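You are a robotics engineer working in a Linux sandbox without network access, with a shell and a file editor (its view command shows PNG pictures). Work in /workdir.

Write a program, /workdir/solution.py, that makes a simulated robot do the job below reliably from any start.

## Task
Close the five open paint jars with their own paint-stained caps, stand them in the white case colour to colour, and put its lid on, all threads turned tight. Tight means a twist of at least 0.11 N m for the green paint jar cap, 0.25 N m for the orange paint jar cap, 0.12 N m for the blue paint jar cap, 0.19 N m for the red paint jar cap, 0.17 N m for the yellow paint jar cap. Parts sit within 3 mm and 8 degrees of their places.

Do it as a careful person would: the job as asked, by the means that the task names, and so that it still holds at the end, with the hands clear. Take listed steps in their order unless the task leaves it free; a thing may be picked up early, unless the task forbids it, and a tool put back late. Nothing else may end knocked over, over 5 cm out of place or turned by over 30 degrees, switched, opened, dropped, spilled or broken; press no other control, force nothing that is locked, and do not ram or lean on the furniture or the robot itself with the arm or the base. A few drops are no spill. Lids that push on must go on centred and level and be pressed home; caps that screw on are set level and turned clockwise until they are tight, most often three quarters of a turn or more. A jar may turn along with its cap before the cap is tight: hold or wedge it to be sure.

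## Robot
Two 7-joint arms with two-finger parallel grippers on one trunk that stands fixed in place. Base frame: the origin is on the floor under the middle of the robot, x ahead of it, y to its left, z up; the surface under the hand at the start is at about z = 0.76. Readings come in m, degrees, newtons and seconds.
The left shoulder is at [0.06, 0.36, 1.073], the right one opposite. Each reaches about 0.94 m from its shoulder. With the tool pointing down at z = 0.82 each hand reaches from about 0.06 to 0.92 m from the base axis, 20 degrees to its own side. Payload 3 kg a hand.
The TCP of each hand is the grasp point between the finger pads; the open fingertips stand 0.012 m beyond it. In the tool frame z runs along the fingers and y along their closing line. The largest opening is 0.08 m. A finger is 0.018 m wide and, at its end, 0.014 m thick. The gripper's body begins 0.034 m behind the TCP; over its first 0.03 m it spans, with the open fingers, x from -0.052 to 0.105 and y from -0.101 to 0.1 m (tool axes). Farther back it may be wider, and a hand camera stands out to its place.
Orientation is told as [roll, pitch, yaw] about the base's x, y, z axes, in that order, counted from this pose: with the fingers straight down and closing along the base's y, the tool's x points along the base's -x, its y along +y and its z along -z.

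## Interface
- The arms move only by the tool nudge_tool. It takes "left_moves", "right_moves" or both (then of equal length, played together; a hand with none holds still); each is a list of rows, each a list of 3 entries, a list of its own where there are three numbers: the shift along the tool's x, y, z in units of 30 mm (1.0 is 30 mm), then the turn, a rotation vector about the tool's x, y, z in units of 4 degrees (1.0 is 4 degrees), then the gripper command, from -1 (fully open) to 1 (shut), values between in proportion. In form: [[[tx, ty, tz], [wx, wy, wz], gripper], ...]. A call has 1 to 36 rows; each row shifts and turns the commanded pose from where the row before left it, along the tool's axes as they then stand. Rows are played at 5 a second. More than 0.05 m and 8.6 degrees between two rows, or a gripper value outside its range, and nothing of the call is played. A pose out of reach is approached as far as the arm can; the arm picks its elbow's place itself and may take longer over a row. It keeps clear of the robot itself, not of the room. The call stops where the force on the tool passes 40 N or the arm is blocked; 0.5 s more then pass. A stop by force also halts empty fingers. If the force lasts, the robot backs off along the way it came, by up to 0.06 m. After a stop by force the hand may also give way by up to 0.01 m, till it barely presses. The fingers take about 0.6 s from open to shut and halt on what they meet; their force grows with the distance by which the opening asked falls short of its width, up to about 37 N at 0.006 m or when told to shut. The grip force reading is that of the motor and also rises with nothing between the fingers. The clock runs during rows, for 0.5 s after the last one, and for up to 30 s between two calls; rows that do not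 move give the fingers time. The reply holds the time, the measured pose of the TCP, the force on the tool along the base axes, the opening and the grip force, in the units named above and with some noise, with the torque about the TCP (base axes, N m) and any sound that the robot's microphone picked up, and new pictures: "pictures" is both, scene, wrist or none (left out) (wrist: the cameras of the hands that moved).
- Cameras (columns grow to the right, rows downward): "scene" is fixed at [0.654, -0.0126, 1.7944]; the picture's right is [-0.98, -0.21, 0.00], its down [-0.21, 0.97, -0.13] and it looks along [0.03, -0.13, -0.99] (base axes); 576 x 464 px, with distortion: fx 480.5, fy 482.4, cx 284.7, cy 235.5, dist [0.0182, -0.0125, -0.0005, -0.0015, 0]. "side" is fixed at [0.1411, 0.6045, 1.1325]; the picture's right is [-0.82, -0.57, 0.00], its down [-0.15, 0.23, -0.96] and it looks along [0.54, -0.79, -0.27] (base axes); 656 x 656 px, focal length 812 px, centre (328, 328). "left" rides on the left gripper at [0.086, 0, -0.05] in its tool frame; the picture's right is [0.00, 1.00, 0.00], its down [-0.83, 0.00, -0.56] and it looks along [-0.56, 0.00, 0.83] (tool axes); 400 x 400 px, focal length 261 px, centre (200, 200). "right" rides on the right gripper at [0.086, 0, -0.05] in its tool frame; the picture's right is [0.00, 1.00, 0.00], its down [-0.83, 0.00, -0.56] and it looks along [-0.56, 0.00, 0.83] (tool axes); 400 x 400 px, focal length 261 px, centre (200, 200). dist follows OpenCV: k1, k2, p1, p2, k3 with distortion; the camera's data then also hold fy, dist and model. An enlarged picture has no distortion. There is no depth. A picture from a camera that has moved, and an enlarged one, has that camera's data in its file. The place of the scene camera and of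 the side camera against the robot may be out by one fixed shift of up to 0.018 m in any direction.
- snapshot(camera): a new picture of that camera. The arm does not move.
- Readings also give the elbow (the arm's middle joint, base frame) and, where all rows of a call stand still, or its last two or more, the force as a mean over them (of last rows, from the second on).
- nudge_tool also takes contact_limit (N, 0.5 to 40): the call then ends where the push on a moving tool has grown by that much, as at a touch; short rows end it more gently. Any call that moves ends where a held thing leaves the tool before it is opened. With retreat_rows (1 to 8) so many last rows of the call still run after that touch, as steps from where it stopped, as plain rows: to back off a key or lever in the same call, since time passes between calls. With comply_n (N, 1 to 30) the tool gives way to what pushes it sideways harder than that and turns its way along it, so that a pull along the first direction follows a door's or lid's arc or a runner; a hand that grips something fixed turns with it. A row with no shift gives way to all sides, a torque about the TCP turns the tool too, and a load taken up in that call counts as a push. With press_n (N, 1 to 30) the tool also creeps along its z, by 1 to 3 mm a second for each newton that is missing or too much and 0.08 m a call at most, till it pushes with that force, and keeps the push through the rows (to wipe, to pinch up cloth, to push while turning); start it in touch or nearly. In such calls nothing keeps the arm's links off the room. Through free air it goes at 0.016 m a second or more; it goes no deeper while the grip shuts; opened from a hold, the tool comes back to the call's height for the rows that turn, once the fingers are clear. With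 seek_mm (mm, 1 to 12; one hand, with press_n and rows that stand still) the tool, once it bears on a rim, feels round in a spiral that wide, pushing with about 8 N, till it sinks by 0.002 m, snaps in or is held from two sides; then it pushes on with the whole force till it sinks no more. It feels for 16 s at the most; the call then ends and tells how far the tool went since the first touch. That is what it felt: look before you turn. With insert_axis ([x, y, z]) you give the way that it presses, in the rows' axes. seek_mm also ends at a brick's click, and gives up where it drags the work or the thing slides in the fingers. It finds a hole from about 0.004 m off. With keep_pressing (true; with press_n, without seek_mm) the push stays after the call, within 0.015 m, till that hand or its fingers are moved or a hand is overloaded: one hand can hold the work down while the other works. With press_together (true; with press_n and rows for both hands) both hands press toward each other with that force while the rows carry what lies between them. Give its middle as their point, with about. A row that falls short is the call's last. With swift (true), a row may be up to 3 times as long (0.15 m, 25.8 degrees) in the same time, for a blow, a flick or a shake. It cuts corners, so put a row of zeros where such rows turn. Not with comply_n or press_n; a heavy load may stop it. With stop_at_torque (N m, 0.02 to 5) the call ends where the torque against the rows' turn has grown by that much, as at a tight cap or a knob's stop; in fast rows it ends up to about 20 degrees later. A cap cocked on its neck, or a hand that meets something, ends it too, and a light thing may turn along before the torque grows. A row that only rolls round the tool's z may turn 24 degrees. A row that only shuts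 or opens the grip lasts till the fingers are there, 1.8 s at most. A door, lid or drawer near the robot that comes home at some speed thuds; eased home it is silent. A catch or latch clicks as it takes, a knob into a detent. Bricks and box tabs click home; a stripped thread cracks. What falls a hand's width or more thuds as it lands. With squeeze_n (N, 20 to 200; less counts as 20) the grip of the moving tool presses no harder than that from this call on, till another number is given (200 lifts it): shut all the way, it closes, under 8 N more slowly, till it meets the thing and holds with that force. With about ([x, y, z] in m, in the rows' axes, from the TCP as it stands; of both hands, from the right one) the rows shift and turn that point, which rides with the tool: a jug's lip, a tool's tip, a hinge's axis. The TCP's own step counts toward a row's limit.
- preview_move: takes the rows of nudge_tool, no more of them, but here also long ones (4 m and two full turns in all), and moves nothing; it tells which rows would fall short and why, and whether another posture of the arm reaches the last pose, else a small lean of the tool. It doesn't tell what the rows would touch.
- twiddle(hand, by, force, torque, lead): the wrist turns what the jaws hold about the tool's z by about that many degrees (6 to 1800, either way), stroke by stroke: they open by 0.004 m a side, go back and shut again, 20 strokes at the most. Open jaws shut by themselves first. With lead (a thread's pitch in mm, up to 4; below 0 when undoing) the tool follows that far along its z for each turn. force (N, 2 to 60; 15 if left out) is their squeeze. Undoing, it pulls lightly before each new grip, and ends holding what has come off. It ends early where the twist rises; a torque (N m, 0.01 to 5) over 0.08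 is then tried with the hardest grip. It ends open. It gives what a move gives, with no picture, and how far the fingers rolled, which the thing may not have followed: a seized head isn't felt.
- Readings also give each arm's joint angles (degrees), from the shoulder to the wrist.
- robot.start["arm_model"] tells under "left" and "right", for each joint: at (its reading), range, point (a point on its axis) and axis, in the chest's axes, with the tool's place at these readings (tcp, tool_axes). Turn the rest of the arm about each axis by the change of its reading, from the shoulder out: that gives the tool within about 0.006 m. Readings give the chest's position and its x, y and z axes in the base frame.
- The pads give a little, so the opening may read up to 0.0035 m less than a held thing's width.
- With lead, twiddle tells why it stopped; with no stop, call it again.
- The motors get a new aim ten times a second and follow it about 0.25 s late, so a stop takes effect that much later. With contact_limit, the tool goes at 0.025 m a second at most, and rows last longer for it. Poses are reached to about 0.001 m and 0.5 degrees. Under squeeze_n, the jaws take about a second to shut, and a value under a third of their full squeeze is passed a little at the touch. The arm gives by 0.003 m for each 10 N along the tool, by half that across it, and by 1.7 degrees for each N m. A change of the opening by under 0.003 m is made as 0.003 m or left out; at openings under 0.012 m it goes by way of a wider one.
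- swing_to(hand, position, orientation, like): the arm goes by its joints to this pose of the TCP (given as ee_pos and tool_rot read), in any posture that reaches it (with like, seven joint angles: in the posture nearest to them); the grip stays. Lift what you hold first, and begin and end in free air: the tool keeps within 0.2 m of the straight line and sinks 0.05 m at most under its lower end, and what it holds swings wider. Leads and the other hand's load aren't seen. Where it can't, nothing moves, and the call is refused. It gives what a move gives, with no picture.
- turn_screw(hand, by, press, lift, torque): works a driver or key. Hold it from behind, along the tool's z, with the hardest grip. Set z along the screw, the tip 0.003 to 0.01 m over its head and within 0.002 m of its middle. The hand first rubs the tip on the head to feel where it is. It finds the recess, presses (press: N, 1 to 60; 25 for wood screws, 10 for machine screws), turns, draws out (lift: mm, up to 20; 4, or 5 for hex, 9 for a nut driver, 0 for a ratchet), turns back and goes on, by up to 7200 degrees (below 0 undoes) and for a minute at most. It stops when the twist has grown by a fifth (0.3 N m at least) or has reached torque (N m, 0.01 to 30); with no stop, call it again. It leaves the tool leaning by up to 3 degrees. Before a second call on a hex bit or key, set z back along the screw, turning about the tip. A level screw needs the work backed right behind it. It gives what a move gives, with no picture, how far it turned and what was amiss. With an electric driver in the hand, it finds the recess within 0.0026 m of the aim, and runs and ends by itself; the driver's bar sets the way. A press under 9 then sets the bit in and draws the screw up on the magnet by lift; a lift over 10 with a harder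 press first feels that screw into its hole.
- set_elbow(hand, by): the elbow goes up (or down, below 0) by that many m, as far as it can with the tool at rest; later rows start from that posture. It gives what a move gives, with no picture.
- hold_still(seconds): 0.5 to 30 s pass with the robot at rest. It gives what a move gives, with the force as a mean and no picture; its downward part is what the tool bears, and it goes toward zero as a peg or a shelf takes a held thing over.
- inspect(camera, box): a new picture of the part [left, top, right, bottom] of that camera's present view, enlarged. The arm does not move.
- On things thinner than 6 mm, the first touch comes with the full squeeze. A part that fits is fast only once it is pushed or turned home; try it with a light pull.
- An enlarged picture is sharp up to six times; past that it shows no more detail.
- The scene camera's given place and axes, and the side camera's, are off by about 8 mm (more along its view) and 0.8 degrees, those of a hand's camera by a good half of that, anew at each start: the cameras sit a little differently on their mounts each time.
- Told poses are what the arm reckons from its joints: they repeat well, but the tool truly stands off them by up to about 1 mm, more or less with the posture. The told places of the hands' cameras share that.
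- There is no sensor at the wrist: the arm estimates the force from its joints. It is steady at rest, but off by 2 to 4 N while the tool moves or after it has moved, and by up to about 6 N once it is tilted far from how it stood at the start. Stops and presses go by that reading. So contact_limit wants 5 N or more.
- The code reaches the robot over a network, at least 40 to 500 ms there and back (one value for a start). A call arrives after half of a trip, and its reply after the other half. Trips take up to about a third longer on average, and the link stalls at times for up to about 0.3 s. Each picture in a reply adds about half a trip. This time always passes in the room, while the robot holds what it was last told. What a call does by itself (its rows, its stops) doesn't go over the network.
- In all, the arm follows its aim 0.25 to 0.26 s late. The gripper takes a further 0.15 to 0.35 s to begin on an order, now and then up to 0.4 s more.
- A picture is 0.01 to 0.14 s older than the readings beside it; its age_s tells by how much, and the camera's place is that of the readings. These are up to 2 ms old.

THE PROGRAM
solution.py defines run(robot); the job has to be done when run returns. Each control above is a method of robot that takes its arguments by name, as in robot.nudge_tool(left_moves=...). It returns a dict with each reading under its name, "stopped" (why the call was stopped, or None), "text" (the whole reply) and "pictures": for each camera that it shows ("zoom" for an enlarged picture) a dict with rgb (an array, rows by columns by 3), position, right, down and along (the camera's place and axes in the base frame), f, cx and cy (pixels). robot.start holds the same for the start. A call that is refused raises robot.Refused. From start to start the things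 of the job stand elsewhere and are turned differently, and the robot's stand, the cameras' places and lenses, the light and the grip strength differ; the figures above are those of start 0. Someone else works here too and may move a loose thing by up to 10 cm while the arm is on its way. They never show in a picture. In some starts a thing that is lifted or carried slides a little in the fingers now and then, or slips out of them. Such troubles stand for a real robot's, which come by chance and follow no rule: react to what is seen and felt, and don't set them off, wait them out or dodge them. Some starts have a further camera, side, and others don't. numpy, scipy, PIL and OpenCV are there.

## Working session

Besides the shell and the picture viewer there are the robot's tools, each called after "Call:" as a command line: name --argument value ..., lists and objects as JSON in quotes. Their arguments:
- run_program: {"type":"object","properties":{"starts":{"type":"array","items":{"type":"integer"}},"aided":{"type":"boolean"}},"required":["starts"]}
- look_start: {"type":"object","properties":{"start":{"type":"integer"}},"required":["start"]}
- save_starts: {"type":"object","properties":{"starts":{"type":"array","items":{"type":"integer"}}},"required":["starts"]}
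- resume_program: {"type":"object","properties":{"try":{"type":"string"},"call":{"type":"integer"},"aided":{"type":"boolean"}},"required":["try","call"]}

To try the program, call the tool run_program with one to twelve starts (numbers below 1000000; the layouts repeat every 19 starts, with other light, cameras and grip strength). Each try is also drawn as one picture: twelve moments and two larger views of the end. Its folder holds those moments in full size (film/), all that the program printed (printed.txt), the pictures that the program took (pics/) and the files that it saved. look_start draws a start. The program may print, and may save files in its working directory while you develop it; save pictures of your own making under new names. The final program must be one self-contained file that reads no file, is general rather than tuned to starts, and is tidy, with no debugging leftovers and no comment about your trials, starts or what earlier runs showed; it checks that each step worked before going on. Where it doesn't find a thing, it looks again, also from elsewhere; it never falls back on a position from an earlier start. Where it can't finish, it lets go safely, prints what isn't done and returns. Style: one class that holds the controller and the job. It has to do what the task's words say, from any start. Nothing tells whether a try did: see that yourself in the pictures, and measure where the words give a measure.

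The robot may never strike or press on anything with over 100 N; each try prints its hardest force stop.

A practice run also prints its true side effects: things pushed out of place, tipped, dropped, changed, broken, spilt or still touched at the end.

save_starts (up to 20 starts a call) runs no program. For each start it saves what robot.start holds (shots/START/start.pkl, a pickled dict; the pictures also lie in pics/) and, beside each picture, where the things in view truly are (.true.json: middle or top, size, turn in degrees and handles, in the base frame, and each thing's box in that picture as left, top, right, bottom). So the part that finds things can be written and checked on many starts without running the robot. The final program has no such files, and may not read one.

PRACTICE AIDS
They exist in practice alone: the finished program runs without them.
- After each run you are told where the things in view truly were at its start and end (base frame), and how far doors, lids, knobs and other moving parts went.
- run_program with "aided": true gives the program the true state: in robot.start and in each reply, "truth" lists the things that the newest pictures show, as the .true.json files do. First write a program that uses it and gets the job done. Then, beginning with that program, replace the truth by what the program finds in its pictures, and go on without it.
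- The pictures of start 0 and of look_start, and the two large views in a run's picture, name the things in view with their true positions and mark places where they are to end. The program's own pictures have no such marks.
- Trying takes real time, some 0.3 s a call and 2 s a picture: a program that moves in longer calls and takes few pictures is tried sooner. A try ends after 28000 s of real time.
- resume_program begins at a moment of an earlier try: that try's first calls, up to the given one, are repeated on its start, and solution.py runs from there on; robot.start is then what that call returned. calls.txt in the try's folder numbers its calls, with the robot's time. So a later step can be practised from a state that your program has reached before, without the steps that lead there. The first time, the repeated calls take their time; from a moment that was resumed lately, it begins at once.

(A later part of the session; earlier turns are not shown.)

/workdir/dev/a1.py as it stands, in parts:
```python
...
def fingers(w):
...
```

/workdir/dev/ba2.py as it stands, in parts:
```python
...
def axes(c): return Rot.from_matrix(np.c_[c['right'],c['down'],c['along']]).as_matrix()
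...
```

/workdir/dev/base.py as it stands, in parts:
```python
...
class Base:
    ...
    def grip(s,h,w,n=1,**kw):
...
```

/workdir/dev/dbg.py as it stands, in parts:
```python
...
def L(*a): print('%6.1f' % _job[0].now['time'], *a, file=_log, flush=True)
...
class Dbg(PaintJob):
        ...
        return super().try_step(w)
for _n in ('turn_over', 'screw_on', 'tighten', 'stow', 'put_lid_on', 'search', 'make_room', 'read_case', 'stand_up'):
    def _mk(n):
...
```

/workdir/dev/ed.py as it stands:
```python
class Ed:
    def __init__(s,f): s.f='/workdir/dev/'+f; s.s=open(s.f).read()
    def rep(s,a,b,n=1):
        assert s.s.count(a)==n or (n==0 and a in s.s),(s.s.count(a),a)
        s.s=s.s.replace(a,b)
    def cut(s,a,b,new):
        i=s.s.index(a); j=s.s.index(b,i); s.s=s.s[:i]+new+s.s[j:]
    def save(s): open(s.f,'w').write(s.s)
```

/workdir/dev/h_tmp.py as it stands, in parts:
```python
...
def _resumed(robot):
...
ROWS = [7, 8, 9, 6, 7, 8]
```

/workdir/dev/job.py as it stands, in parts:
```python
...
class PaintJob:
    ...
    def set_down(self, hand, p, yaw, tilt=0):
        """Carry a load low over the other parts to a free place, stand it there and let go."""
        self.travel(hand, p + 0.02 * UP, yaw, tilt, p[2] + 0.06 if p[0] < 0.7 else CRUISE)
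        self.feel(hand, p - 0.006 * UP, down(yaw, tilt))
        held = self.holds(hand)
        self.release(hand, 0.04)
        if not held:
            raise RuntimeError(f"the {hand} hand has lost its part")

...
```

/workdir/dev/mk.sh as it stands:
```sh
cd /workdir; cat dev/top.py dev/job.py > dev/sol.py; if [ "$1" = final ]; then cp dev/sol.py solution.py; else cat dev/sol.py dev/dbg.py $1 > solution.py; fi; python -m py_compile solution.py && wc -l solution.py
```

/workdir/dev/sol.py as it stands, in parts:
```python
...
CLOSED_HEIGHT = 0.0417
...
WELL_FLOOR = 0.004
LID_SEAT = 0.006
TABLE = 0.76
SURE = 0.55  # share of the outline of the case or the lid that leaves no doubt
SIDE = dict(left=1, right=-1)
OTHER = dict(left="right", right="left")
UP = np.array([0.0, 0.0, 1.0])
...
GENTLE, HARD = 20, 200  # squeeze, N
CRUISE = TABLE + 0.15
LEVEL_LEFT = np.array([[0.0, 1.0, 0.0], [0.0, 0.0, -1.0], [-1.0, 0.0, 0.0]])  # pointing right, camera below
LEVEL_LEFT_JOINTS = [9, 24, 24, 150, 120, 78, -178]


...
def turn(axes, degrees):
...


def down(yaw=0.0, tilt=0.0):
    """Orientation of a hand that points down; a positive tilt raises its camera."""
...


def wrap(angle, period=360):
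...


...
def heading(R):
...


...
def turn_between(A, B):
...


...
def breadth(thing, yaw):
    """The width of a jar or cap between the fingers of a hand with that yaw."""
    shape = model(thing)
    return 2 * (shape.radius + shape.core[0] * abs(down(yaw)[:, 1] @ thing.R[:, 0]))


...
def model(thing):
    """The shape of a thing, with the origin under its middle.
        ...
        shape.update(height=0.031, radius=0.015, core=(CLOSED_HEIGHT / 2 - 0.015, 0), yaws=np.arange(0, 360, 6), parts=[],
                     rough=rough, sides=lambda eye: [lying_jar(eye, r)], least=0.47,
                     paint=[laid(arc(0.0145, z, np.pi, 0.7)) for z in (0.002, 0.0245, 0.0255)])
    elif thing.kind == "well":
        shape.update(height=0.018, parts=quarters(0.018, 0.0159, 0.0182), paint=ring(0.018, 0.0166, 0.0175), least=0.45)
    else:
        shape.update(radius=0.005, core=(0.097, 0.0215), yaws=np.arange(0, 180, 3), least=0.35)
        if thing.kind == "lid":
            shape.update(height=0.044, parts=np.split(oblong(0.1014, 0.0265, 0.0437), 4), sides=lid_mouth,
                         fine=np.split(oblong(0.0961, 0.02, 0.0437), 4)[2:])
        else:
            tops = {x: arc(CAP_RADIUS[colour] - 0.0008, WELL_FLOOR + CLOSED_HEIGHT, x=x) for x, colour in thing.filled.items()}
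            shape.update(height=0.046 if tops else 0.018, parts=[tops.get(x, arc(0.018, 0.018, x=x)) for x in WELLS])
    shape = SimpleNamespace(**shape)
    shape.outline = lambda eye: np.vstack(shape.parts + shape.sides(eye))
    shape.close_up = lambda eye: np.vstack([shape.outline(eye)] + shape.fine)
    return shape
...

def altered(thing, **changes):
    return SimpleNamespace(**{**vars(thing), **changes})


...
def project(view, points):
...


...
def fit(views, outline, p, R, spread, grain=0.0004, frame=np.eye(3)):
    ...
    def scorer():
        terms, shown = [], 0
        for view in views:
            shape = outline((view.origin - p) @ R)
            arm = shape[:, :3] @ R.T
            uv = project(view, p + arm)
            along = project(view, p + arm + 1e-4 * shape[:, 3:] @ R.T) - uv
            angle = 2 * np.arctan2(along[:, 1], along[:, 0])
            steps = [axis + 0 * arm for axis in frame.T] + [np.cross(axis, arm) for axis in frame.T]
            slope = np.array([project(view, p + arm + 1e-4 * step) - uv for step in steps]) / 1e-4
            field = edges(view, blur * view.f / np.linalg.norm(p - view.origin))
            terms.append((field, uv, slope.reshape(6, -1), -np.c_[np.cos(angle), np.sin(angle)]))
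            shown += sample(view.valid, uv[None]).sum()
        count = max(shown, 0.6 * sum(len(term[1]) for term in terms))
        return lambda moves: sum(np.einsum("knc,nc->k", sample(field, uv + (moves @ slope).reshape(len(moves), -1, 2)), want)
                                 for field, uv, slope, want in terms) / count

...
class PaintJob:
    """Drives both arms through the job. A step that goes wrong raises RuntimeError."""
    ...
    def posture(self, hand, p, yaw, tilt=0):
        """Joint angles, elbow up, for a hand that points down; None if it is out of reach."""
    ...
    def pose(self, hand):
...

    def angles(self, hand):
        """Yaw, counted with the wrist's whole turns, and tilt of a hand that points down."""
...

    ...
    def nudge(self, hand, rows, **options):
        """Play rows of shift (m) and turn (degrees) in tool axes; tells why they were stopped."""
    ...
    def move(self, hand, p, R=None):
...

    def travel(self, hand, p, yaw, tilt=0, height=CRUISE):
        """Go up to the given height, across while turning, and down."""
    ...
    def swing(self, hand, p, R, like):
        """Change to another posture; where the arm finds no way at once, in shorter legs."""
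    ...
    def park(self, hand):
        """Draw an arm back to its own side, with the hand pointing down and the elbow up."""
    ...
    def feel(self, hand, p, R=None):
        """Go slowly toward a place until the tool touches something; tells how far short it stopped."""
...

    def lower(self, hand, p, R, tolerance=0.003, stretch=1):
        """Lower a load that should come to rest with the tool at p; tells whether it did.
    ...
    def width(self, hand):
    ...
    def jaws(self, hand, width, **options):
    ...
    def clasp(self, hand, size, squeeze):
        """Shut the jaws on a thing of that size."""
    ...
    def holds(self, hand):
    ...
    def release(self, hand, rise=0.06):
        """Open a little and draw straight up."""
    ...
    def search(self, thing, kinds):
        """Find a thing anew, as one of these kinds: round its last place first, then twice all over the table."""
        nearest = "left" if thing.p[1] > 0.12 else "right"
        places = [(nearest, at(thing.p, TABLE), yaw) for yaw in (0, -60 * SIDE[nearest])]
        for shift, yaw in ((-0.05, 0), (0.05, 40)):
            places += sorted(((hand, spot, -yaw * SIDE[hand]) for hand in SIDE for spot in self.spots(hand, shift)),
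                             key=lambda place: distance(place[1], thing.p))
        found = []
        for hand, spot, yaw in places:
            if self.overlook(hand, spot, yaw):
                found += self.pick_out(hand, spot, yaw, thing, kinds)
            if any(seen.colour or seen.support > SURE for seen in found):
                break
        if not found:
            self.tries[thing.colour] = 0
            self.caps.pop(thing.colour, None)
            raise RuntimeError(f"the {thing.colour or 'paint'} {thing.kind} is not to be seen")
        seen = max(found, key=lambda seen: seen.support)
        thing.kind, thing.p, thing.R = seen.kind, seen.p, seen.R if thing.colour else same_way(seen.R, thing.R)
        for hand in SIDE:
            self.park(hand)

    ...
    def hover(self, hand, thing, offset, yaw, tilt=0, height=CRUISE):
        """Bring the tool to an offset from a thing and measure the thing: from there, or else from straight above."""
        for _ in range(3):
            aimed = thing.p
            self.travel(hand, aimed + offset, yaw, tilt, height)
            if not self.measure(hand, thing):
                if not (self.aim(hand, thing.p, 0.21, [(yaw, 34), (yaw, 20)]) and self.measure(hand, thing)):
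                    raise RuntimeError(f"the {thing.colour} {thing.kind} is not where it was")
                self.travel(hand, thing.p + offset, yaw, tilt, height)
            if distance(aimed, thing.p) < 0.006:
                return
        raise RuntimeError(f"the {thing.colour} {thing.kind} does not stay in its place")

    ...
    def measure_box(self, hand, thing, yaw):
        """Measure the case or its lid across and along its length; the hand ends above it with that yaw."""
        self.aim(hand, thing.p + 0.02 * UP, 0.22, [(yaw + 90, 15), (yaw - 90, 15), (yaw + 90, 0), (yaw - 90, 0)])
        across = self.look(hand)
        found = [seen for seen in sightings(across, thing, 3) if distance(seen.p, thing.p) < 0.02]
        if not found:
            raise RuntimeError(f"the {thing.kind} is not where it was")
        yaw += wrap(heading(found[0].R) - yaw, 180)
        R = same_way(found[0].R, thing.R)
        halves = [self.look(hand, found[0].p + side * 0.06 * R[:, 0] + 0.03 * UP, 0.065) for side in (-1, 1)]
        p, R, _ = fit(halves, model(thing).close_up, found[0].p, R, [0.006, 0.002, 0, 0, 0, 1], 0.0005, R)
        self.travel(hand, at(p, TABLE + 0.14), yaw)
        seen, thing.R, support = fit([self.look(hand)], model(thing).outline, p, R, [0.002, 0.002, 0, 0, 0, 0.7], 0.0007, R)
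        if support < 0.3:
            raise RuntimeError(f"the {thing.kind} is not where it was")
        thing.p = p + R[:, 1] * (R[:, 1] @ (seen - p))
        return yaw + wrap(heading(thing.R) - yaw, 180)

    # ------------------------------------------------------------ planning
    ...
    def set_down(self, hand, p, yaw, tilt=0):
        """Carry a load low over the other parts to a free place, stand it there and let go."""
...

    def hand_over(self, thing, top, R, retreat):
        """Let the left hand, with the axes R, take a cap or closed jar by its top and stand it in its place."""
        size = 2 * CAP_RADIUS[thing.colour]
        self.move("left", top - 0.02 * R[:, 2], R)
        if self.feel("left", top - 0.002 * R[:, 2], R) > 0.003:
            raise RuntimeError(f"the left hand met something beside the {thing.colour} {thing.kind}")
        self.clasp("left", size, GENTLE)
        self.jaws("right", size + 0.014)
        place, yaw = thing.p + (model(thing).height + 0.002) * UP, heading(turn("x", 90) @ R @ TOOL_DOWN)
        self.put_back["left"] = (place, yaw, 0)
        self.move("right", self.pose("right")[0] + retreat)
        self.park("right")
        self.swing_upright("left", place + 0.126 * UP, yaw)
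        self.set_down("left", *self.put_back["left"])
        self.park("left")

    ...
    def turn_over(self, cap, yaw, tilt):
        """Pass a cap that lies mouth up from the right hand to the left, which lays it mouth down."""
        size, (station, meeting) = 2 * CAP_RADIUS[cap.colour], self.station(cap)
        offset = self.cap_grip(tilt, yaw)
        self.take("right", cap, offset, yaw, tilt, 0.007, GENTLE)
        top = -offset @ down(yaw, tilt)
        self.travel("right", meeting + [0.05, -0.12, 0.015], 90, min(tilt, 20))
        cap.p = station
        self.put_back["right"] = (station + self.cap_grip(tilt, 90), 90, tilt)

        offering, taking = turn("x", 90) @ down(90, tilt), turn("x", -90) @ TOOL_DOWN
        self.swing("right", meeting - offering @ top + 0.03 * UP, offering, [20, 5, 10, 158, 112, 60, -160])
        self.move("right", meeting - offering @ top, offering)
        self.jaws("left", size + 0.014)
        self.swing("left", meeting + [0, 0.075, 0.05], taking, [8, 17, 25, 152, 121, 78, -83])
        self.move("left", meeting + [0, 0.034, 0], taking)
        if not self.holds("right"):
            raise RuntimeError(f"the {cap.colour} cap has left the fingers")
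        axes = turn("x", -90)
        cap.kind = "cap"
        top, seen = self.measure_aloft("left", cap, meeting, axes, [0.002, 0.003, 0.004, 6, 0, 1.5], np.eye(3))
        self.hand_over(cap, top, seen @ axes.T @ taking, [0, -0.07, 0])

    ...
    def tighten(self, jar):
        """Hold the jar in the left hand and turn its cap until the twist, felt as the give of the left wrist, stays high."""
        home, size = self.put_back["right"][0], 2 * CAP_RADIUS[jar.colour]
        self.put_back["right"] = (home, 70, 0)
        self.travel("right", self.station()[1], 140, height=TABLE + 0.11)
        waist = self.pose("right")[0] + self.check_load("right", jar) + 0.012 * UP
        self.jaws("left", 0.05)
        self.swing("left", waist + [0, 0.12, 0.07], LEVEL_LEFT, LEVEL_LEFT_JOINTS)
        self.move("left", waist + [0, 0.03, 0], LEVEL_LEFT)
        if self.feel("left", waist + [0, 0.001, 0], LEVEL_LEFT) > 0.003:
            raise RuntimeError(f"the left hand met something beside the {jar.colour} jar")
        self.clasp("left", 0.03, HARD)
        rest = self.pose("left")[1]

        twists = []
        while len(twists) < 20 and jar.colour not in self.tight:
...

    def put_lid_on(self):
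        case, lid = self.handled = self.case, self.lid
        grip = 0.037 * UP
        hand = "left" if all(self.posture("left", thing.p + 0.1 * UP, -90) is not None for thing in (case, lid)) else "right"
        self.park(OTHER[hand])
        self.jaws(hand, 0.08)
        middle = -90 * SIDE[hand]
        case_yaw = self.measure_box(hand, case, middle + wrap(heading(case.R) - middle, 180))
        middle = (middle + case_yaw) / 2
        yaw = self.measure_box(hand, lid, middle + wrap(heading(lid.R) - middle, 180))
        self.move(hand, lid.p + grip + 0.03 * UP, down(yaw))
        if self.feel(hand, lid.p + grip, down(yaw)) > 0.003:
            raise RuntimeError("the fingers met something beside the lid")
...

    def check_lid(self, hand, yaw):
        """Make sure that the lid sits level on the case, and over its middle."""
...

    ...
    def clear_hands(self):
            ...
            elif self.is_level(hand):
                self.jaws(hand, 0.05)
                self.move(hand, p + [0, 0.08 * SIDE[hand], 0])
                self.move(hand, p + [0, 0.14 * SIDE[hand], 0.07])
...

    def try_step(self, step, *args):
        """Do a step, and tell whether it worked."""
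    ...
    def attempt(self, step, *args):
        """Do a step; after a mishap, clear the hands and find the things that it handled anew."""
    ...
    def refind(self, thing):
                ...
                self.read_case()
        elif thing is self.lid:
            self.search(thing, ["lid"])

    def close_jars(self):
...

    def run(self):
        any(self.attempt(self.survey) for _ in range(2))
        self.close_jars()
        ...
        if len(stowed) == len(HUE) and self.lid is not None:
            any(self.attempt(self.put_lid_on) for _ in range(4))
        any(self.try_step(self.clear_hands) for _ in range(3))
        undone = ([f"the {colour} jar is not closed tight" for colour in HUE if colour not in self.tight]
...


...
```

View /workdir/dev/v.png

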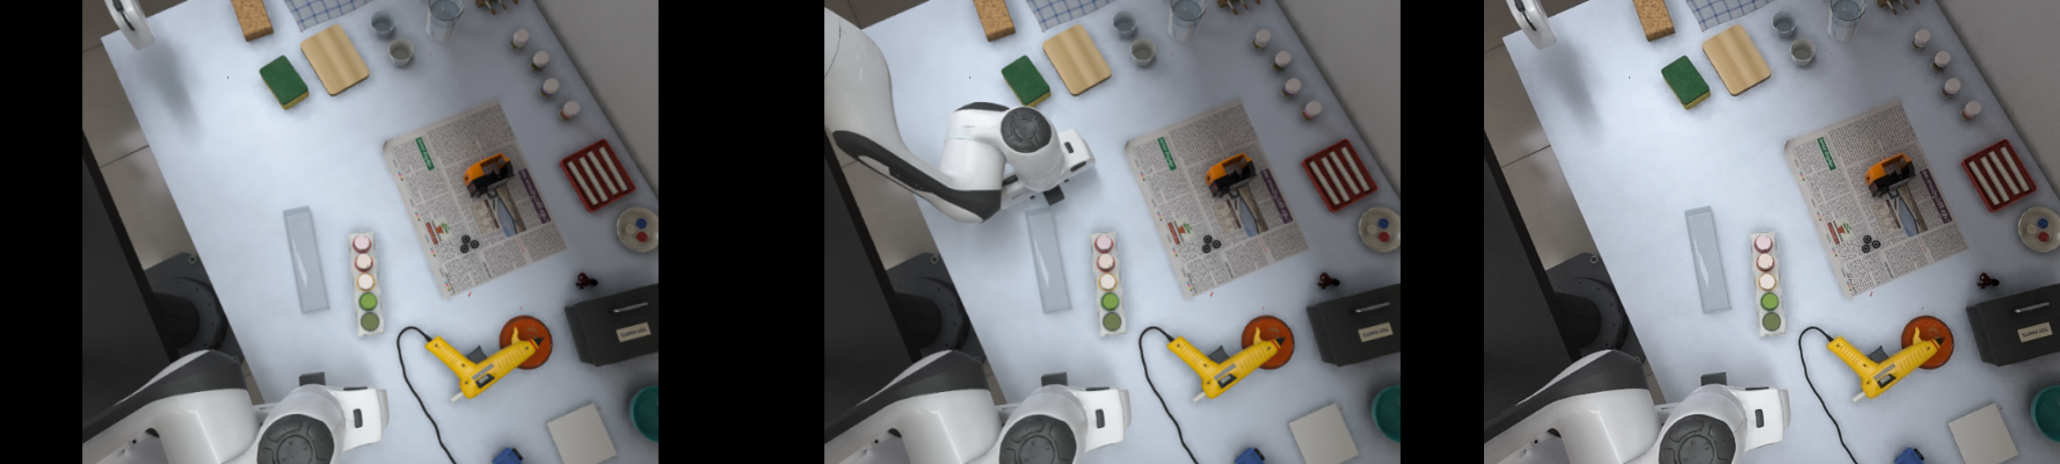

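```bash
cd /workdir/dev && cat > ed8.py <<'EOF'
from ed import Ed
import re
t=Ed('top.py')
t.rep('''LID_SEAT = 0.006
''','''LID_HEIGHT = 0.044
LID_GRIP = 0.037  # above its lower side
LID_SEAT = 0.006
''')
t.rep('''LEVEL_LEFT = np.array([[0.0, 1.0, 0.0], [0.0, 0.0, -1.0], [-1.0, 0.0, 0.0]])  # pointing right, camera below
LEVEL_LEFT_JOINTS = [9, 24, 24, 150, 120, 78, -178]
''','''LEVEL = {hand: np.array([[0.0, side, 0.0], [0.0, 0.0, -side], [-1.0, 0.0, 0.0]])
         for hand, side in SIDE.items()}  # pointing at the other hand, camera below
LEVEL_JOINTS = dict(left=[9, 24, 24, 150, 120, 78, -178], right=[20, 5, 10, 158, 112, 60, -160])
''')
t.rep('''    """The width of a jar or cap between the fingers of a hand with that yaw."""
    shape = model(thing)
    return 2 * (shape.radius + shape.core[0] * abs(down(yaw)[:, 1] @ thing.R[:, 0]))
''','''    """The width of a thing between the fingers of a hand with that yaw."""
    shape = model(thing)
    return 2 * (shape.radius + np.abs(down(yaw)[:, 1] @ thing.R[:, :2]) @ shape.core)


def along(box, near):
    """The yaw nearest to the given one with which a hand closes across the case or the lid."""
    return near + wrap(heading(box.R) - near, 180)
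''')
t.rep('shape.update(height=0.044, parts=np.split','shape.update(height=LID_HEIGHT, parts=np.split')
t.rep('''            along = project(view, p + arm + 1e-4 * shape[:, 3:] @ R.T) - uv
            angle = 2 * np.arctan2(along[:, 1], along[:, 0])
''','''            tangent = project(view, p + arm + 1e-4 * shape[:, 3:] @ R.T) - uv
            angle = 2 * np.arctan2(tangent[:, 1], tangent[:, 0])
''')
t.rep('''def altered(thing, **changes):''','''def name(thing):
    return f"the {thing.colour or 'paint'} {thing.kind}"


def altered(thing, **changes):''')
t.save()
j=Ed('job.py')
j.rep("the {thing.colour or 'paint'} {thing.kind}","{name(thing)}")
j.rep("the {thing.colour} {thing.kind}","{name(thing)}",0)
j.rep('f"the {thing.kind} is not','f"{name(thing)} is not',2)
j.rep("LEVEL_LEFT_JOINTS",'LEVEL_JOINTS["left"]',0)
j.rep("LEVEL_LEFT",'LEVEL["left"]',0)
j.rep("[20, 5, 10, 158, 112, 60, -160]",'LEVEL_JOINTS["right"]')
j.cut('''    def hand_over(''','''        self.put_back["left"] = (place, yaw, 0)''','''    def hand_over(self, thing, top, R, retreat, yaw):
        """Let the left hand, with the axes R, take a thing by its top and stand it in its place with that yaw."""
        size, place = breadth(thing, yaw), thing.p + (model(thing).height + 0.002) * UP
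        self.move("left", top - 0.02 * R[:, 2], R)
        if self.feel("left", top - 0.002 * R[:, 2], R) > 0.003:
            raise RuntimeError(f"the left hand met something beside {name(thing)}")
        self.clasp("left", size, GENTLE)
        self.jaws("right", size + 0.014)
''')
j.rep('''top, LEVEL["left"], [0, -0.04, 0.04])''','''top, LEVEL["left"], [0, -0.04, 0.04], -90)''')
j.rep('''seen @ axes.T @ taking, [0, -0.07, 0])''','''seen @ axes.T @ taking, [0, -0.07, 0], 0)''')
j.rep('''        yaw += wrap(heading(found[0].R) - yaw, 180)
''','''        yaw = along(found[0], yaw)
''')
j.rep('''        return yaw + wrap(heading(thing.R) - yaw, 180)
''','''        return along(thing, yaw)
''')
j.cut('''    def put_lid_on(self):''','''    def check_lid(''','''    def lid_hand(self, *boxes):
        """The hand that reaches these places of the case and the lid; the other one is parked."""
        hand = "left" if all(self.posture("left", box.p + 0.1 * UP, -90) is not None for box in boxes) else "right"
        self.park(OTHER[hand])
        self.jaws(hand, 0.08)
        return hand

    def take_lid(self, hand, yaw, top=LID_HEIGHT):
        p = self.lid.p + (top - LID_HEIGHT + LID_GRIP) * UP
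        self.travel(hand, p + 0.03 * UP, yaw)
        if self.feel(hand, p, down(yaw)) > 0.003:
            raise RuntimeError("the fingers met something beside the lid")
        self.put_back[hand] = (p, yaw, 0)
        self.clasp(hand, 0.054, GENTLE)

    def put_lid_on(self):
        case, lid = self.case, self.lid
        self.handled = [case]
        hand = self.lid_hand(case, lid)
        yaw = self.measure_box(hand, case, along(case, -90 * SIDE[hand]))
        self.take_lid(hand, self.measure_box(hand, lid, along(lid, (yaw - 90 * SIDE[hand]) / 2)))
        p = case.p + (LID_GRIP + LID_SEAT) * UP
        self.travel(hand, p + 0.055 * UP, yaw, height=p[2] + 0.065)
        if not (self.holds(hand) and self.lower(hand, p, down(yaw), stretch=2.5)):
            raise RuntimeError("the lid did not go onto the case")
        self.nudge(hand, [([0, 0, 0], [0, 0, 0])] * 10, press_n=14)
        self.release(hand, 0.08)
        self.check_lid(hand, yaw)

    def feel_top(self, box):
        """The height of what lies over the middle of the case or the lid, by the touch of shut fingers."""
        hand = self.lid_hand(box)
        yaw = along(box, -90 * SIDE[hand])
        self.jaws(hand, 0)
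        self.travel(hand, box.p + 0.11 * UP, yaw)
        top = 0.028 + self.feel(hand, box.p + 0.04 * UP, down(yaw))
        self.move(hand, box.p + 0.11 * UP)
        return top

    def turn_lid_over(self, home):
        """Pass a lid that lies mouth up from the right hand to the left, which lays it mouth down."""
        lid, meeting = self.lid, np.array([0.43, -0.03, TABLE + 0.22])
        self.park("left")
        self.jaws("right", 0.08)
        self.take_lid("right", self.measure_box("right", lid, along(lid, 90)))
        self.travel("right", meeting, 90)
        self.swing("right", meeting, LEVEL["right"], LEVEL_JOINTS["right"])
        top = meeting + [0, LID_GRIP, 0]
        self.jaws("left", 0.07)
        self.swing("left", top + [0, 0.1, 0.03], LEVEL["left"], LEVEL_JOINTS["left"])
        lid.p, lid.R = home.p, home.R
        self.hand_over(lid, top, LEVEL["left"], [0, -0.07, 0], along(lid, -90))

    def recover_lid(self, home):
        """Find the lid after a mishap; if it lies on the case or mouth up, lay it mouth down in its first place."""
        lid = self.lid
        self.handled = []
        lid.p, lid.R = self.case.p, self.case.R
        top = self.feel_top(lid)
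        if top < WELL_FLOOR + CLOSED_HEIGHT + 0.002:
            self.search(lid, ["lid"])
            top = self.feel_top(lid)
        if top < LID_HEIGHT - 0.008:
            self.turn_lid_over(home)
        elif top > LID_HEIGHT + 0.002:
            hand = self.lid_hand(lid, home)
            yaw = along(lid, -90 * SIDE[hand])
            self.take_lid(hand, yaw, top)
            lid.p, lid.R = home.p, home.R
            self.put_back[hand] = (lid.p + LID_GRIP * UP, along(lid, (yaw - 90 * SIDE[hand]) / 2), 0)
            self.set_down(hand, *self.put_back[hand])
            self.search(lid, ["lid"])

''')
j.rep('''        elif thing is self.lid:
            self.search(thing, ["lid"])
''','')
j.rep('''            self.jaws("left", 0.05)
        for hand in sorted''','''            self.jaws("left", self.width("left") + 0.02)
        for hand in sorted''')
j.rep('''                self.jaws(hand, 0.05)
                self.move(hand, p + [0, 0.08''','''                self.jaws(hand, max(0.05, self.width(hand)))
                self.move(hand, p + [0, 0.08''')
j.rep('''    def run(self):
''','''    def close_case(self):
        home = altered(self.lid)
        if not self.attempt(self.put_lid_on):
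            any(self.attempt(self.recover_lid, home) and self.attempt(self.put_lid_on) for _ in range(5))

    def run(self):
''')
j.rep('''            any(self.attempt(self.put_lid_on) for _ in range(4))
''','''            self.close_case()
''')
j.save()
d=Ed('dbg.py')
d.rep("'read_case', 'stand_up')","'read_case', 'stand_up', 'recover_lid', 'turn_lid_over')")
d.save()
EOF
python ed8.py && cat > lidh.py <<'EOF'

# ---- practice harness: lets go of the lid in the carry, at the rows listed
def _travel(s, hand, p, yaw, tilt=0, height=CRUISE):
    fs = [f.function for f in _insp.stack(0)[1:5] if f.function != 'w']
    if fs[0] == 'put_lid_on' and ROWS:
        k = ROWS.pop(0)
        here, goal, poses = np.r_[s.pose(hand)[0], s.angles(hand)[0]], np.r_[p, yaw], []
        for corner in (np.r_[here[:2], height, here[3]], np.r_[goal[:2], height, yaw], goal):
            count = int(np.ceil(max(np.linalg.norm((corner - here)[:3]) / 0.035, abs((corner - here)[3]) / 7.3)))
            poses += [(x[:3], down(x[3])) for x in np.linspace(here, corner, count + 1)[1:]]; here = corner
        k = max(2, round(k * len(poses))); L('HARNESS lid at row', k, 'of', len(poses))
        poses = ([s.pose(hand)] + poses + poses[-1:] * 3)[:k + 3]
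        rows = [[((b - a) @ A / 0.03).tolist(), (turn_between(A, B) / 4).tolist(), 1.0 if i < k - 1 else -1.0] for i, ((a, A), (b, B)) in enumerate(zip(poses, poses[1:]))]
        s.grip[hand] = -1.0; s.now = s.robot.nudge_tool(**{hand + '_moves': rows})
        raise RuntimeError('harness drop')
    PaintJob.travel(s, hand, p, yaw, tilt, height)
Dbg.travel = _travel
def _top(s, box):
    r = PaintJob.feel_top(s, box); t = _T.get('paint case lid', {}); L('  TOP %.4f' % r, box.p[:2], round(heading(box.R)), 'truth', [t.get(k) for k in ('centre', 'yaw', 'tilt', 'foot_top_z')]); return r
Dbg.feel_top = _top
def _close_case(s):
    home = altered(s.lid)
    if not s.attempt(s.put_lid_on):
        any(s.attempt(s.recover_lid, home) and s.attempt(s.put_lid_on) for _ in range(len(ROWS) + 3))
Dbg.close_case = _close_case
EOF
cat > lidrun.py <<'EOF'
def run(robot):
    j = _resumed(robot)
    try: j.close_case(); j.try_step(j.clear_hands); print('lid on', j.lid_on)
    finally: pickle.dump(dict(shots=_shots, camera={h: vars(c) for h, c in j.camera.items()}), open('data.pkl', 'wb'))
EOF
(cat st123.py lidh.py lidrun.py; echo 'ROWS = [0.6, 0.9, 0.37, 0.7, 0.8, 0.5]') > h_tmp.py; sh mk.sh dev/h_tmp.py; python -c "
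from sol import *
print(LEVEL, turn('x',90)@down(90))"
```

```text
1577 solution.py
{'left': array([[ 0.,  1.,  0.],
       [ 0.,  0., -1.],
       [-1.,  0.,  0.]]), 'right': array([[ 0., -1.,  0.],
       [ 0.,  0.,  1.],
       [-1.,  0.,  0.]])} [[-2.22044605e-16 -1.00000000e+00  0.00000000e+00]
 [-2.22044605e-16  4.93038066e-32  1.00000000e+00]
 [-1.00000000e+00  2.22044605e-16 -2.22044605e-16]]
```

Call:
resume_program --try "026_start123" --call 727 --aided true

```text
start 123: the program ran to its end; ended at 2466 s after 518 calls; force stops 0; side effects: none; picture: runs/029_start123/film.png
truly, at the start (base frame, m): paint case middle [0.573, -0.211, 0.769], turned -111.0 degrees; red paint jar middle [0.665, -0.136, 0.779], turned -90.0 degrees; orange paint jar middle [0.665, -0.272, 0.779], turned -90.0 degrees; yellow paint jar middle [0.665, -0.068, 0.779], turned -90.0 degrees; green paint jar middle [0.665, 0.0, 0.779], turned -90.0 degrees; blue paint jar middle [0.666, -0.207, 0.779], turned -87.0 degrees; paint case lid middle [0.554, 0.012, 0.782], turned -90.0 degrees; red paint jar cap middle [0.858, -0.402, 0.766], turned -90.0 degrees; orange paint jar cap middle [0.884, -0.352, 0.766], turned -90.0 degrees; yellow paint jar cap middle [0.858, -0.335, 0.766], turned -90.0 degrees; green paint jar cap middle [0.888, -0.383, 0.766], turned -90.0 degrees; blue paint jar cap middle [0.924, -0.352, 0.766], turned -87.0 degrees; sponge middle [0.61, 0.24, 0.776]; glue gun trigger middle [0.701, -0.432, 0.78], slid to -0.0 (shut 0.0, open 0.014); glue gun middle [0.717, -0.416, 0.782], turned 7.0 degrees; wooden plaque middle [0.73, 0.245, 0.766], turned -86.0 degrees
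truly, at the end (base frame, m): paint case middle [0.616, -0.047, 0.769], turned -122.0 degrees; red paint jar middle [0.656, 0.016, 0.783], turned 20.0 degrees; orange paint jar middle [0.637, -0.016, 0.783], turned -50.0 degrees; yellow paint jar middle [0.617, -0.047, 0.783], turned 31.0 degrees; green paint jar middle [0.6, -0.078, 0.787], turned 29.0 degrees; blue paint jar middle [0.577, -0.112, 0.783], turned 24.0 degrees; paint case lid middle [0.553, 0.008, 0.792], turned 86.0 degrees; red paint jar cap middle [0.656, 0.016, 0.799], turned -36.0 degrees; orange paint jar cap middle [0.637, -0.016, 0.799], turned -149.0 degrees; yellow paint jar cap middle [0.617, -0.047, 0.799], turned -52.0 degrees; green paint jar cap middle [0.607, -0.076, 0.802], turned -19.0 degrees; blue paint jar cap middle [0.577, -0.112, 0.799], turned -46.0 degrees; sanding block middle [0.615, 0.42, 0.775], turned -96.0 degrees; sponge middle [0.61, 0.24, 0.776]; glue gun trigger middle [0.701, -0.432, 0.78], slid to -0.0 (shut 0.0, open 0.014); glue gun middle [0.717, -0.416, 0.782], turned 7.0 degrees
truly, parts that move: glue gun trigger slides from 0 (shut) to 14 (open) mm: -0 at the start, -0 to -0 on the way, -0 at the end; rear axle turns from 0 (shut) to 360 (open) degrees: 0 at the start, 0 to 0 on the way, 0 at the end; glue gun stand turns from 0 (shut) to 80 (open) degrees: 0 at the start, 0 to 0 on the way, 0 at the end
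1407 s: harness drop
1570 s: harness drop
1613 s: the left hand did not reach its place
1616 s: the left hand did not reach its place
1619 s: the left hand did not reach its place
1755 s: the left hand did not get hold of its part
1946 s: the paint case is not where it was
2114 s: the left hand did not get hold of its part
2179 s: the left hand did not reach its place
2249 s: the left hand did not reach its place
2444 s: the paint case is not where it was
lid on False
```

```bash
cd /workdir/runs/029_start123; cut -c1-260 log.txt | grep -v "fit measure_box" | head -60; python - <<'EOF'
import cv2,glob,numpy as np
f=sorted(glob.glob('film/*.png')); print(f); ims=[cv2.imread(x)[:,70:570] for x in f]
cv2.imwrite('/workdir/dev/v.png',np.vstack([np.hstack(ims[k:k+4]) for k in (0,4)]))
EOF
```

```text
1366.9 PUT_LID_ON call 0 [-4.7, 20.4, 18.0, 114.4, 5.4, 63.0, 30.7]
1402.2   feel take_lid<put_lid_on<_c left short 0.6 [0.5541 0.0133 0.7964] False
1404.5   clasp left 0.054 0.0532 20.1
1404.5 HARNESS lid at row 7 of 11
1407.0 MISHAP 19 harness drop ['put_lid_on', '_travel'] [47.5, 48.5, -1.3, 75.4, 1.0, 56.3, -60.6] [-6.1, -25.7, 6.7, 159.4, 3.5, 46.3, -72.8]
1412.8 SEARCH call 21  case [ 0.574  -0.2125] 70 ['case'] [-6.1, -25.7, 6.7, 159.4, 3.5, 46.3, -72.8]
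1422.3 RECOVER_LID call 26  lid [0.553  0.0103] 90 [-7.2, -25.5, 7.5, 159.1, 4.4, 46.6, -73.6]
1437.3   feel feel_top<_top<recover_ left short 18.1 [ 0.5723 -0.2138  0.8181] True
1439.5   TOP 0.0461 [ 0.572  -0.2134] 69 truth [[0.442, -0.126, 0.782], -102.0, 180, [0.76, 0.804]]
1439.5 SEARCH call 32  lid [ 0.572  -0.2134] 69 ['lid'] [-7.2, -25.5, 7.5, 159.1, 4.4, 46.6, -73.6]
1468.8   feel feel_top<_top<recover_ left short 0.3 [ 0.4417 -0.128   0.7999] False
1470.2   TOP 0.0283 [ 0.4415 -0.1282] 77 truth [[0.442, -0.126, 0.782], -102.0, 180, [0.76, 0.804]]
1470.2 TURN_LID_OVER call 43  lid [0.553  0.0103] 90 [-8.3, -25.8, 8.8, 159.4, 5.4, 46.2, -73.8]
1490.5   feel take_lid<turn_lid_over right short 0.4 [ 0.4428 -0.1243  0.7967] False
1492.7   clasp right 0.054 0.0532 20.6
1509.3   feel hand_over<turn_lid_ove left short 0.2 [0.4298 0.009  0.9801] False
1511.1   clasp left 0.05300000000000008 0.0528 20.0
1525.3   feel set_down<hand_over<tur left short 7.8 [0.5535 0.0097 0.8078] True
1533.0 PUT_LID_ON call 71 [0.7, -25.4, -0.9, 159.3, -0.1, 46.2, -70.1]
1564.9   feel take_lid<put_lid_on<_c left short 0.6 [0.5541 0.012  0.7971] False
1566.9   clasp left 0.054 0.0532 20.6
1566.9 HARNESS lid at row 10 of 11
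1570.0 MISHAP 90 harness drop ['put_lid_on', '_travel'] [47.3, 55.2, 1.2, 64.6, -0.9, 60.1, -62.0] [0.7, -25.4, -0.9, 159.3, -0.1, 46.2, -70.1]
1577.3 SEARCH call 92  case [ 0.5741 -0.2126] 70 ['case'] [0.7, -25.4, -0.9, 159.3, -0.1, 46.2, -70.1]
1585.9 RECOVER_LID call 96  lid [0.553  0.0103] 90 [0.6, -25.7, -0.6, 159.7, -0.3, 45.6, -69.8]
1599.2   feel feel_top<_top<recover_ left short 34.8 [ 0.5734 -0.2143  0.8348] True
1600.3   TOP 0.0628 [ 0.5732 -0.2143] 69 truth [[0.58, -0.224, 0.8], 69.0, 1, [0.777, 0.823]]
1606.6   feel take_lid<recover_lid<_ left short 1.0 [ 0.5734 -0.2153  0.8159] False
1609.0   clasp left 0.054 0.0529 20.6
1613.0 MISHAP 107 the left hand did not reach its place ['recover_lid', 'set_down', '_travel', 'travel', 'arrive'] [37.6, 31.4, -2.3, 114.7, 2.2, 33.3, -55.6] [0.6, -25.7, -0.6, 159.5, -0.4, 45.9, -70.0]
1615.9 MISHAP 110 the left hand did not reach its place ['clear_hands', 'set_down', '_travel', 'travel', 'arrive'] [37.3, 32.0, -1.8, 115.3, 2.2, 32.6, -56.6] [0.6, -25.7, -0.6, 159.5, -0.4, 45.9, -70.0]
1619.0 MISHAP 113 the left hand did not reach its place ['clear_hands', 'set_down', '_travel', 'travel', 'arrive'] [37.4, 32.2, -2.1, 114.8, 1.9, 33.7, -56.1] [0.6, -25.7, -0.6, 159.5, -0.4, 45.9, -70.0]
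1623.8   feel set_down<clear_hands<_ left short 20.6 [0.5531 0.0102 0.8116] True
1631.4 RECOVER_LID call 121  lid [0.553  0.0103] 90 [0.6, -25.7, -0.6, 159.5, -0.4, 45.9, -70.0]
1647.2   feel feel_top<_top<recover_ left short 1.4 [ 0.573  -0.2138  0.7987] False
1648.6   TOP 0.0294 [ 0.5732 -0.2143] 69 truth [[0.553, -0.002, 0.808], 90.0, 15, [0.76, 0.855]]
1648.6 SEARCH call 126  lid [ 0.5732 -0.2143] 69 ['lid'] [0.6, -25.7, -0.7, 159.5, -0.4, 45.9, -70.0]
1744.4   feel feel_top<_top<recover_ left short 45.0 [ 0.5635 -0.0065  0.845 ] True
1745.4   TOP 0.0730 [ 0.5636 -0.0063] 97 truth [[0.555, -0.003, 0.807], 91.0, 14, [0.76, 0.853]]
1751.0   feel take_lid<recover_lid<_ left short 0.5 [ 0.5635 -0.0062  0.8265] False
1754.6   clasp left 0.054 0.0661 0.0
1754.6 MISHAP 180 the left hand did not get hold of its part ['recover_lid', 'take_lid', 'clasp', 'clasp'] [34.7, 32.8, 1.3, 110.8, -0.9, 36.4, -46.4] [-17.7, -26.7, 18.7, 159.1, 11.5, 46.9, -79.0]
1759.4 RECOVER_LID call 182  lid [0.553  0.0103] 90 [-17.6, -26.7, 18.7, 159.1, 11.5, 46.9, -78.9]
1775.1   feel feel_top<_top<recover_ left short 1.7 [ 0.5726 -0.2136  0.7986] False
1776.5   TOP 0.0297 [ 0.5732 -0.2143] 69 truth [[0.564, -0.001, 0.807], 86.0, 14, [0.76, 0.854]]
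1776.5 SEARCH call 187  lid [ 0.5732 -0.2143] 69 ['lid'] [-17.6, -26.6, 18.7, 159.1, 11.5, 47.0, -78.9]
1819.4   feel feel_top<_top<recover_ left short 44.3 [0.5596 0.0005 0.8443] True
1820.5   TOP 0.0723 [0.559  0.0004] 83 truth [[0.564, -0.001, 0.807], 86.0, 14, [0.76, 0.854]]
1826.4   feel take_lid<recover_lid<_ left short 1.0 [0.5591 0.0001 0.8244] False
1828.4   clasp left 0.054 0.0548 20.0
1832.3   feel set_down<recover_lid<_ left short 29.2 [0.5535 0.0103 0.8202] True
1834.9 SEARCH call 215  lid [0.553  0.0103] 90 ['lid'] [-22.9, -27.3, 24.2, 158.7, 14.9, 47.8, -81.4]
1938.6 PUT_LID_ON call 265 [1.7, -25.6, -1.8, 159.5, -1.4, 45.9, -69.1]
1946.2 MISHAP 268 the paint case is not where it was ['put_lid_on', 'measure_box'] [39.9, 44.0, 12.3, 80.6, -21.6, 44.6, -139.7] [1.7, -25.6, -1.8, 159.5, -1.4, 46.0, -69.0]
1955.6 SEARCH call 270  case [ 0.5732 -0.2143] 69 ['case'] [1.7, -25.6, -1.8, 159.5, -1.4, 46.0, -69.0]
1983.0 RECOVER_LID call 284  lid [0.553  0.0103] 90 [-2.5, -25.3, 2.7, 159.0, 1.3, 46.5, -71.0]
1998.7   feel feel_top<_top<recover_ left short 18.2 [ 0.6063 -0.0445  0.8182] True
1999.9   TOP 0.0462 [ 0.6061 -0.0445] 52 truth [[0.551, 0.008, 0.805], 92.0, 13, [0.76, 0.849]]
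1999.9 SEARCH call 290  lid [ 0.6061 -0.0445] 52 ['lid'] [-2.5, -25.4, 2.7, 159.1, 1.3, 46.6, -71.0]
2103.7   feel feel_top<_top<recover_ left short 42.4 [0.5607 0.0055 0.8424] True
['film/00_1363s.png', 'film/01_1437s.png', 'film/02_1514s.png', 'film/03_1595s.png', 'film/04_1679s.png', 'film/05_1769s.png', 'film/06_1963s.png', 'film/07_2069s.png', 'film/08_2178s.png', 'film/09_2294s.png', 'film/10_2417s.png', 'film/11_2466s.png']
```

View /workdir/dev/v.png

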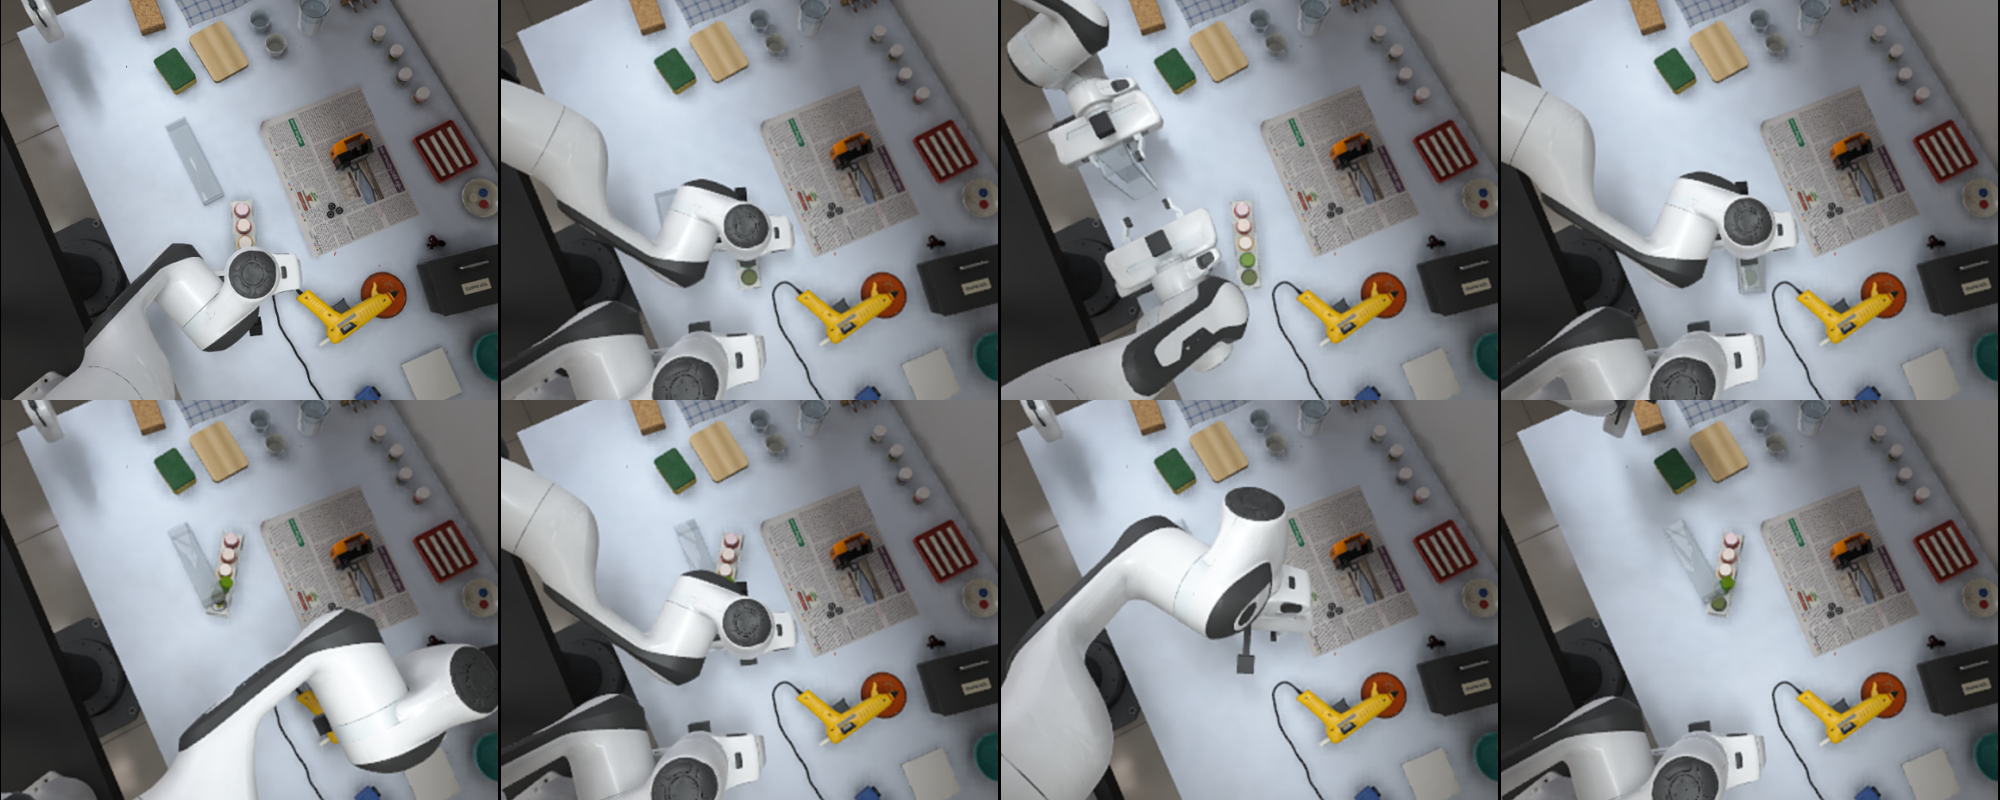

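```bash
cd /workdir/dev && python - <<'EOF'
from ed import Ed
j=Ed('job.py')
j.rep('''        """Carry a load low over the other parts to a free place, stand it there and let go."""
        self.travel(hand, p + 0.02 * UP, yaw, tilt, p[2] + 0.06 if p[0] < 0.7 else CRUISE)
''','''        """Carry a load to a free place, stand it there and let go; a jar or cap goes low over the other parts."""
        self.travel(hand, p + 0.02 * UP, yaw, tilt, p[2] + 0.06 if p[0] < 0.7 and self.width(hand) < 0.048 else CRUISE + 0.02)
''')
j.save()
EOF
(cat st123.py lidh.py lidrun.py; echo 'ROWS = [0.9, 0.37, 0.72, 0.8, 0.5, 1.0]') > h_tmp.py; sh mk.sh dev/h_tmp.py
```

```text
1577 solution.py
```

Call:
resume_program --try "026_start123" --call 727 --aided true

```text
start 123: the program ran to its end; ended at 2269 s after 404 calls; force stops 0; side effects: none; picture: runs/030_start123/film.png
truly, at the start (base frame, m): paint case middle [0.573, -0.211, 0.769], turned -111.0 degrees; red paint jar middle [0.665, -0.136, 0.779], turned -90.0 degrees; orange paint jar middle [0.665, -0.272, 0.779], turned -90.0 degrees; yellow paint jar middle [0.665, -0.068, 0.779], turned -90.0 degrees; green paint jar middle [0.665, 0.0, 0.779], turned -90.0 degrees; blue paint jar middle [0.666, -0.207, 0.779], turned -87.0 degrees; paint case lid middle [0.554, 0.012, 0.782], turned -90.0 degrees; red paint jar cap middle [0.858, -0.402, 0.766], turned -90.0 degrees; orange paint jar cap middle [0.884, -0.352, 0.766], turned -90.0 degrees; yellow paint jar cap middle [0.858, -0.335, 0.766], turned -90.0 degrees; green paint jar cap middle [0.888, -0.383, 0.766], turned -90.0 degrees; blue paint jar cap middle [0.924, -0.352, 0.766], turned -87.0 degrees; sponge middle [0.61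, 0.24, 0.776]; glue gun trigger middle [0.701, -0.432, 0.78], slid to -0.0 (shut 0.0, open 0.014); glue gun middle [0.717, -0.416, 0.782], turned 7.0 degrees; wooden plaque middle [0.73, 0.245, 0.766], turned -86.0 degrees
truly, at the end (base frame, m): paint case middle [0.576, -0.212, 0.769], turned -111.0 degrees; red paint jar middle [0.604, -0.142, 0.783], turned 32.0 degrees; orange paint jar middle [0.59, -0.177, 0.783], turned -39.0 degrees; yellow paint jar middle [0.577, -0.213, 0.783], turned 43.0 degrees; green paint jar middle [0.563, -0.248, 0.783], turned 37.0 degrees; blue paint jar middle [0.549, -0.284, 0.783], turned 37.0 degrees; paint case lid middle [0.576, -0.213, 0.788], turned 69.0 degrees; red paint jar cap middle [0.604, -0.142, 0.799], turned -25.0 degrees; orange paint jar cap middle [0.59, -0.177, 0.799], turned -138.0 degrees; yellow paint jar cap middle [0.577, -0.213, 0.799], turned -39.0 degrees; green paint jar cap middle [0.563, -0.248, 0.799], turned -7.0 degrees; blue paint jar cap middle [0.549, -0.284, 0.799], turned -32.0 degrees; sanding block middle [0.615, 0.42, 0.775], turned -96.0 degrees; sponge middle [0.61, 0.24, 0.776]; glue gun trigger middle [0.701, -0.432, 0.78], slid to -0.0 (shut 0.0, open 0.014); glue gun middle [0.717, -0.416, 0.782], turned 7.0 degrees
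truly, parts that move: glue gun trigger slides from 0 (shut) to 14 (open) mm: -0 at the start, -0 to -0 on the way, -0 at the end; rear axle turns from 0 (shut) to 360 (open) degrees: 0 at the start, 0 to 0 on the way, 0 at the end
1408 s: harness drop
1507 s: harness drop
1636 s: harness drop
1804 s: harness drop
1966 s: harness drop
2133 s: harness drop
lid on True
```

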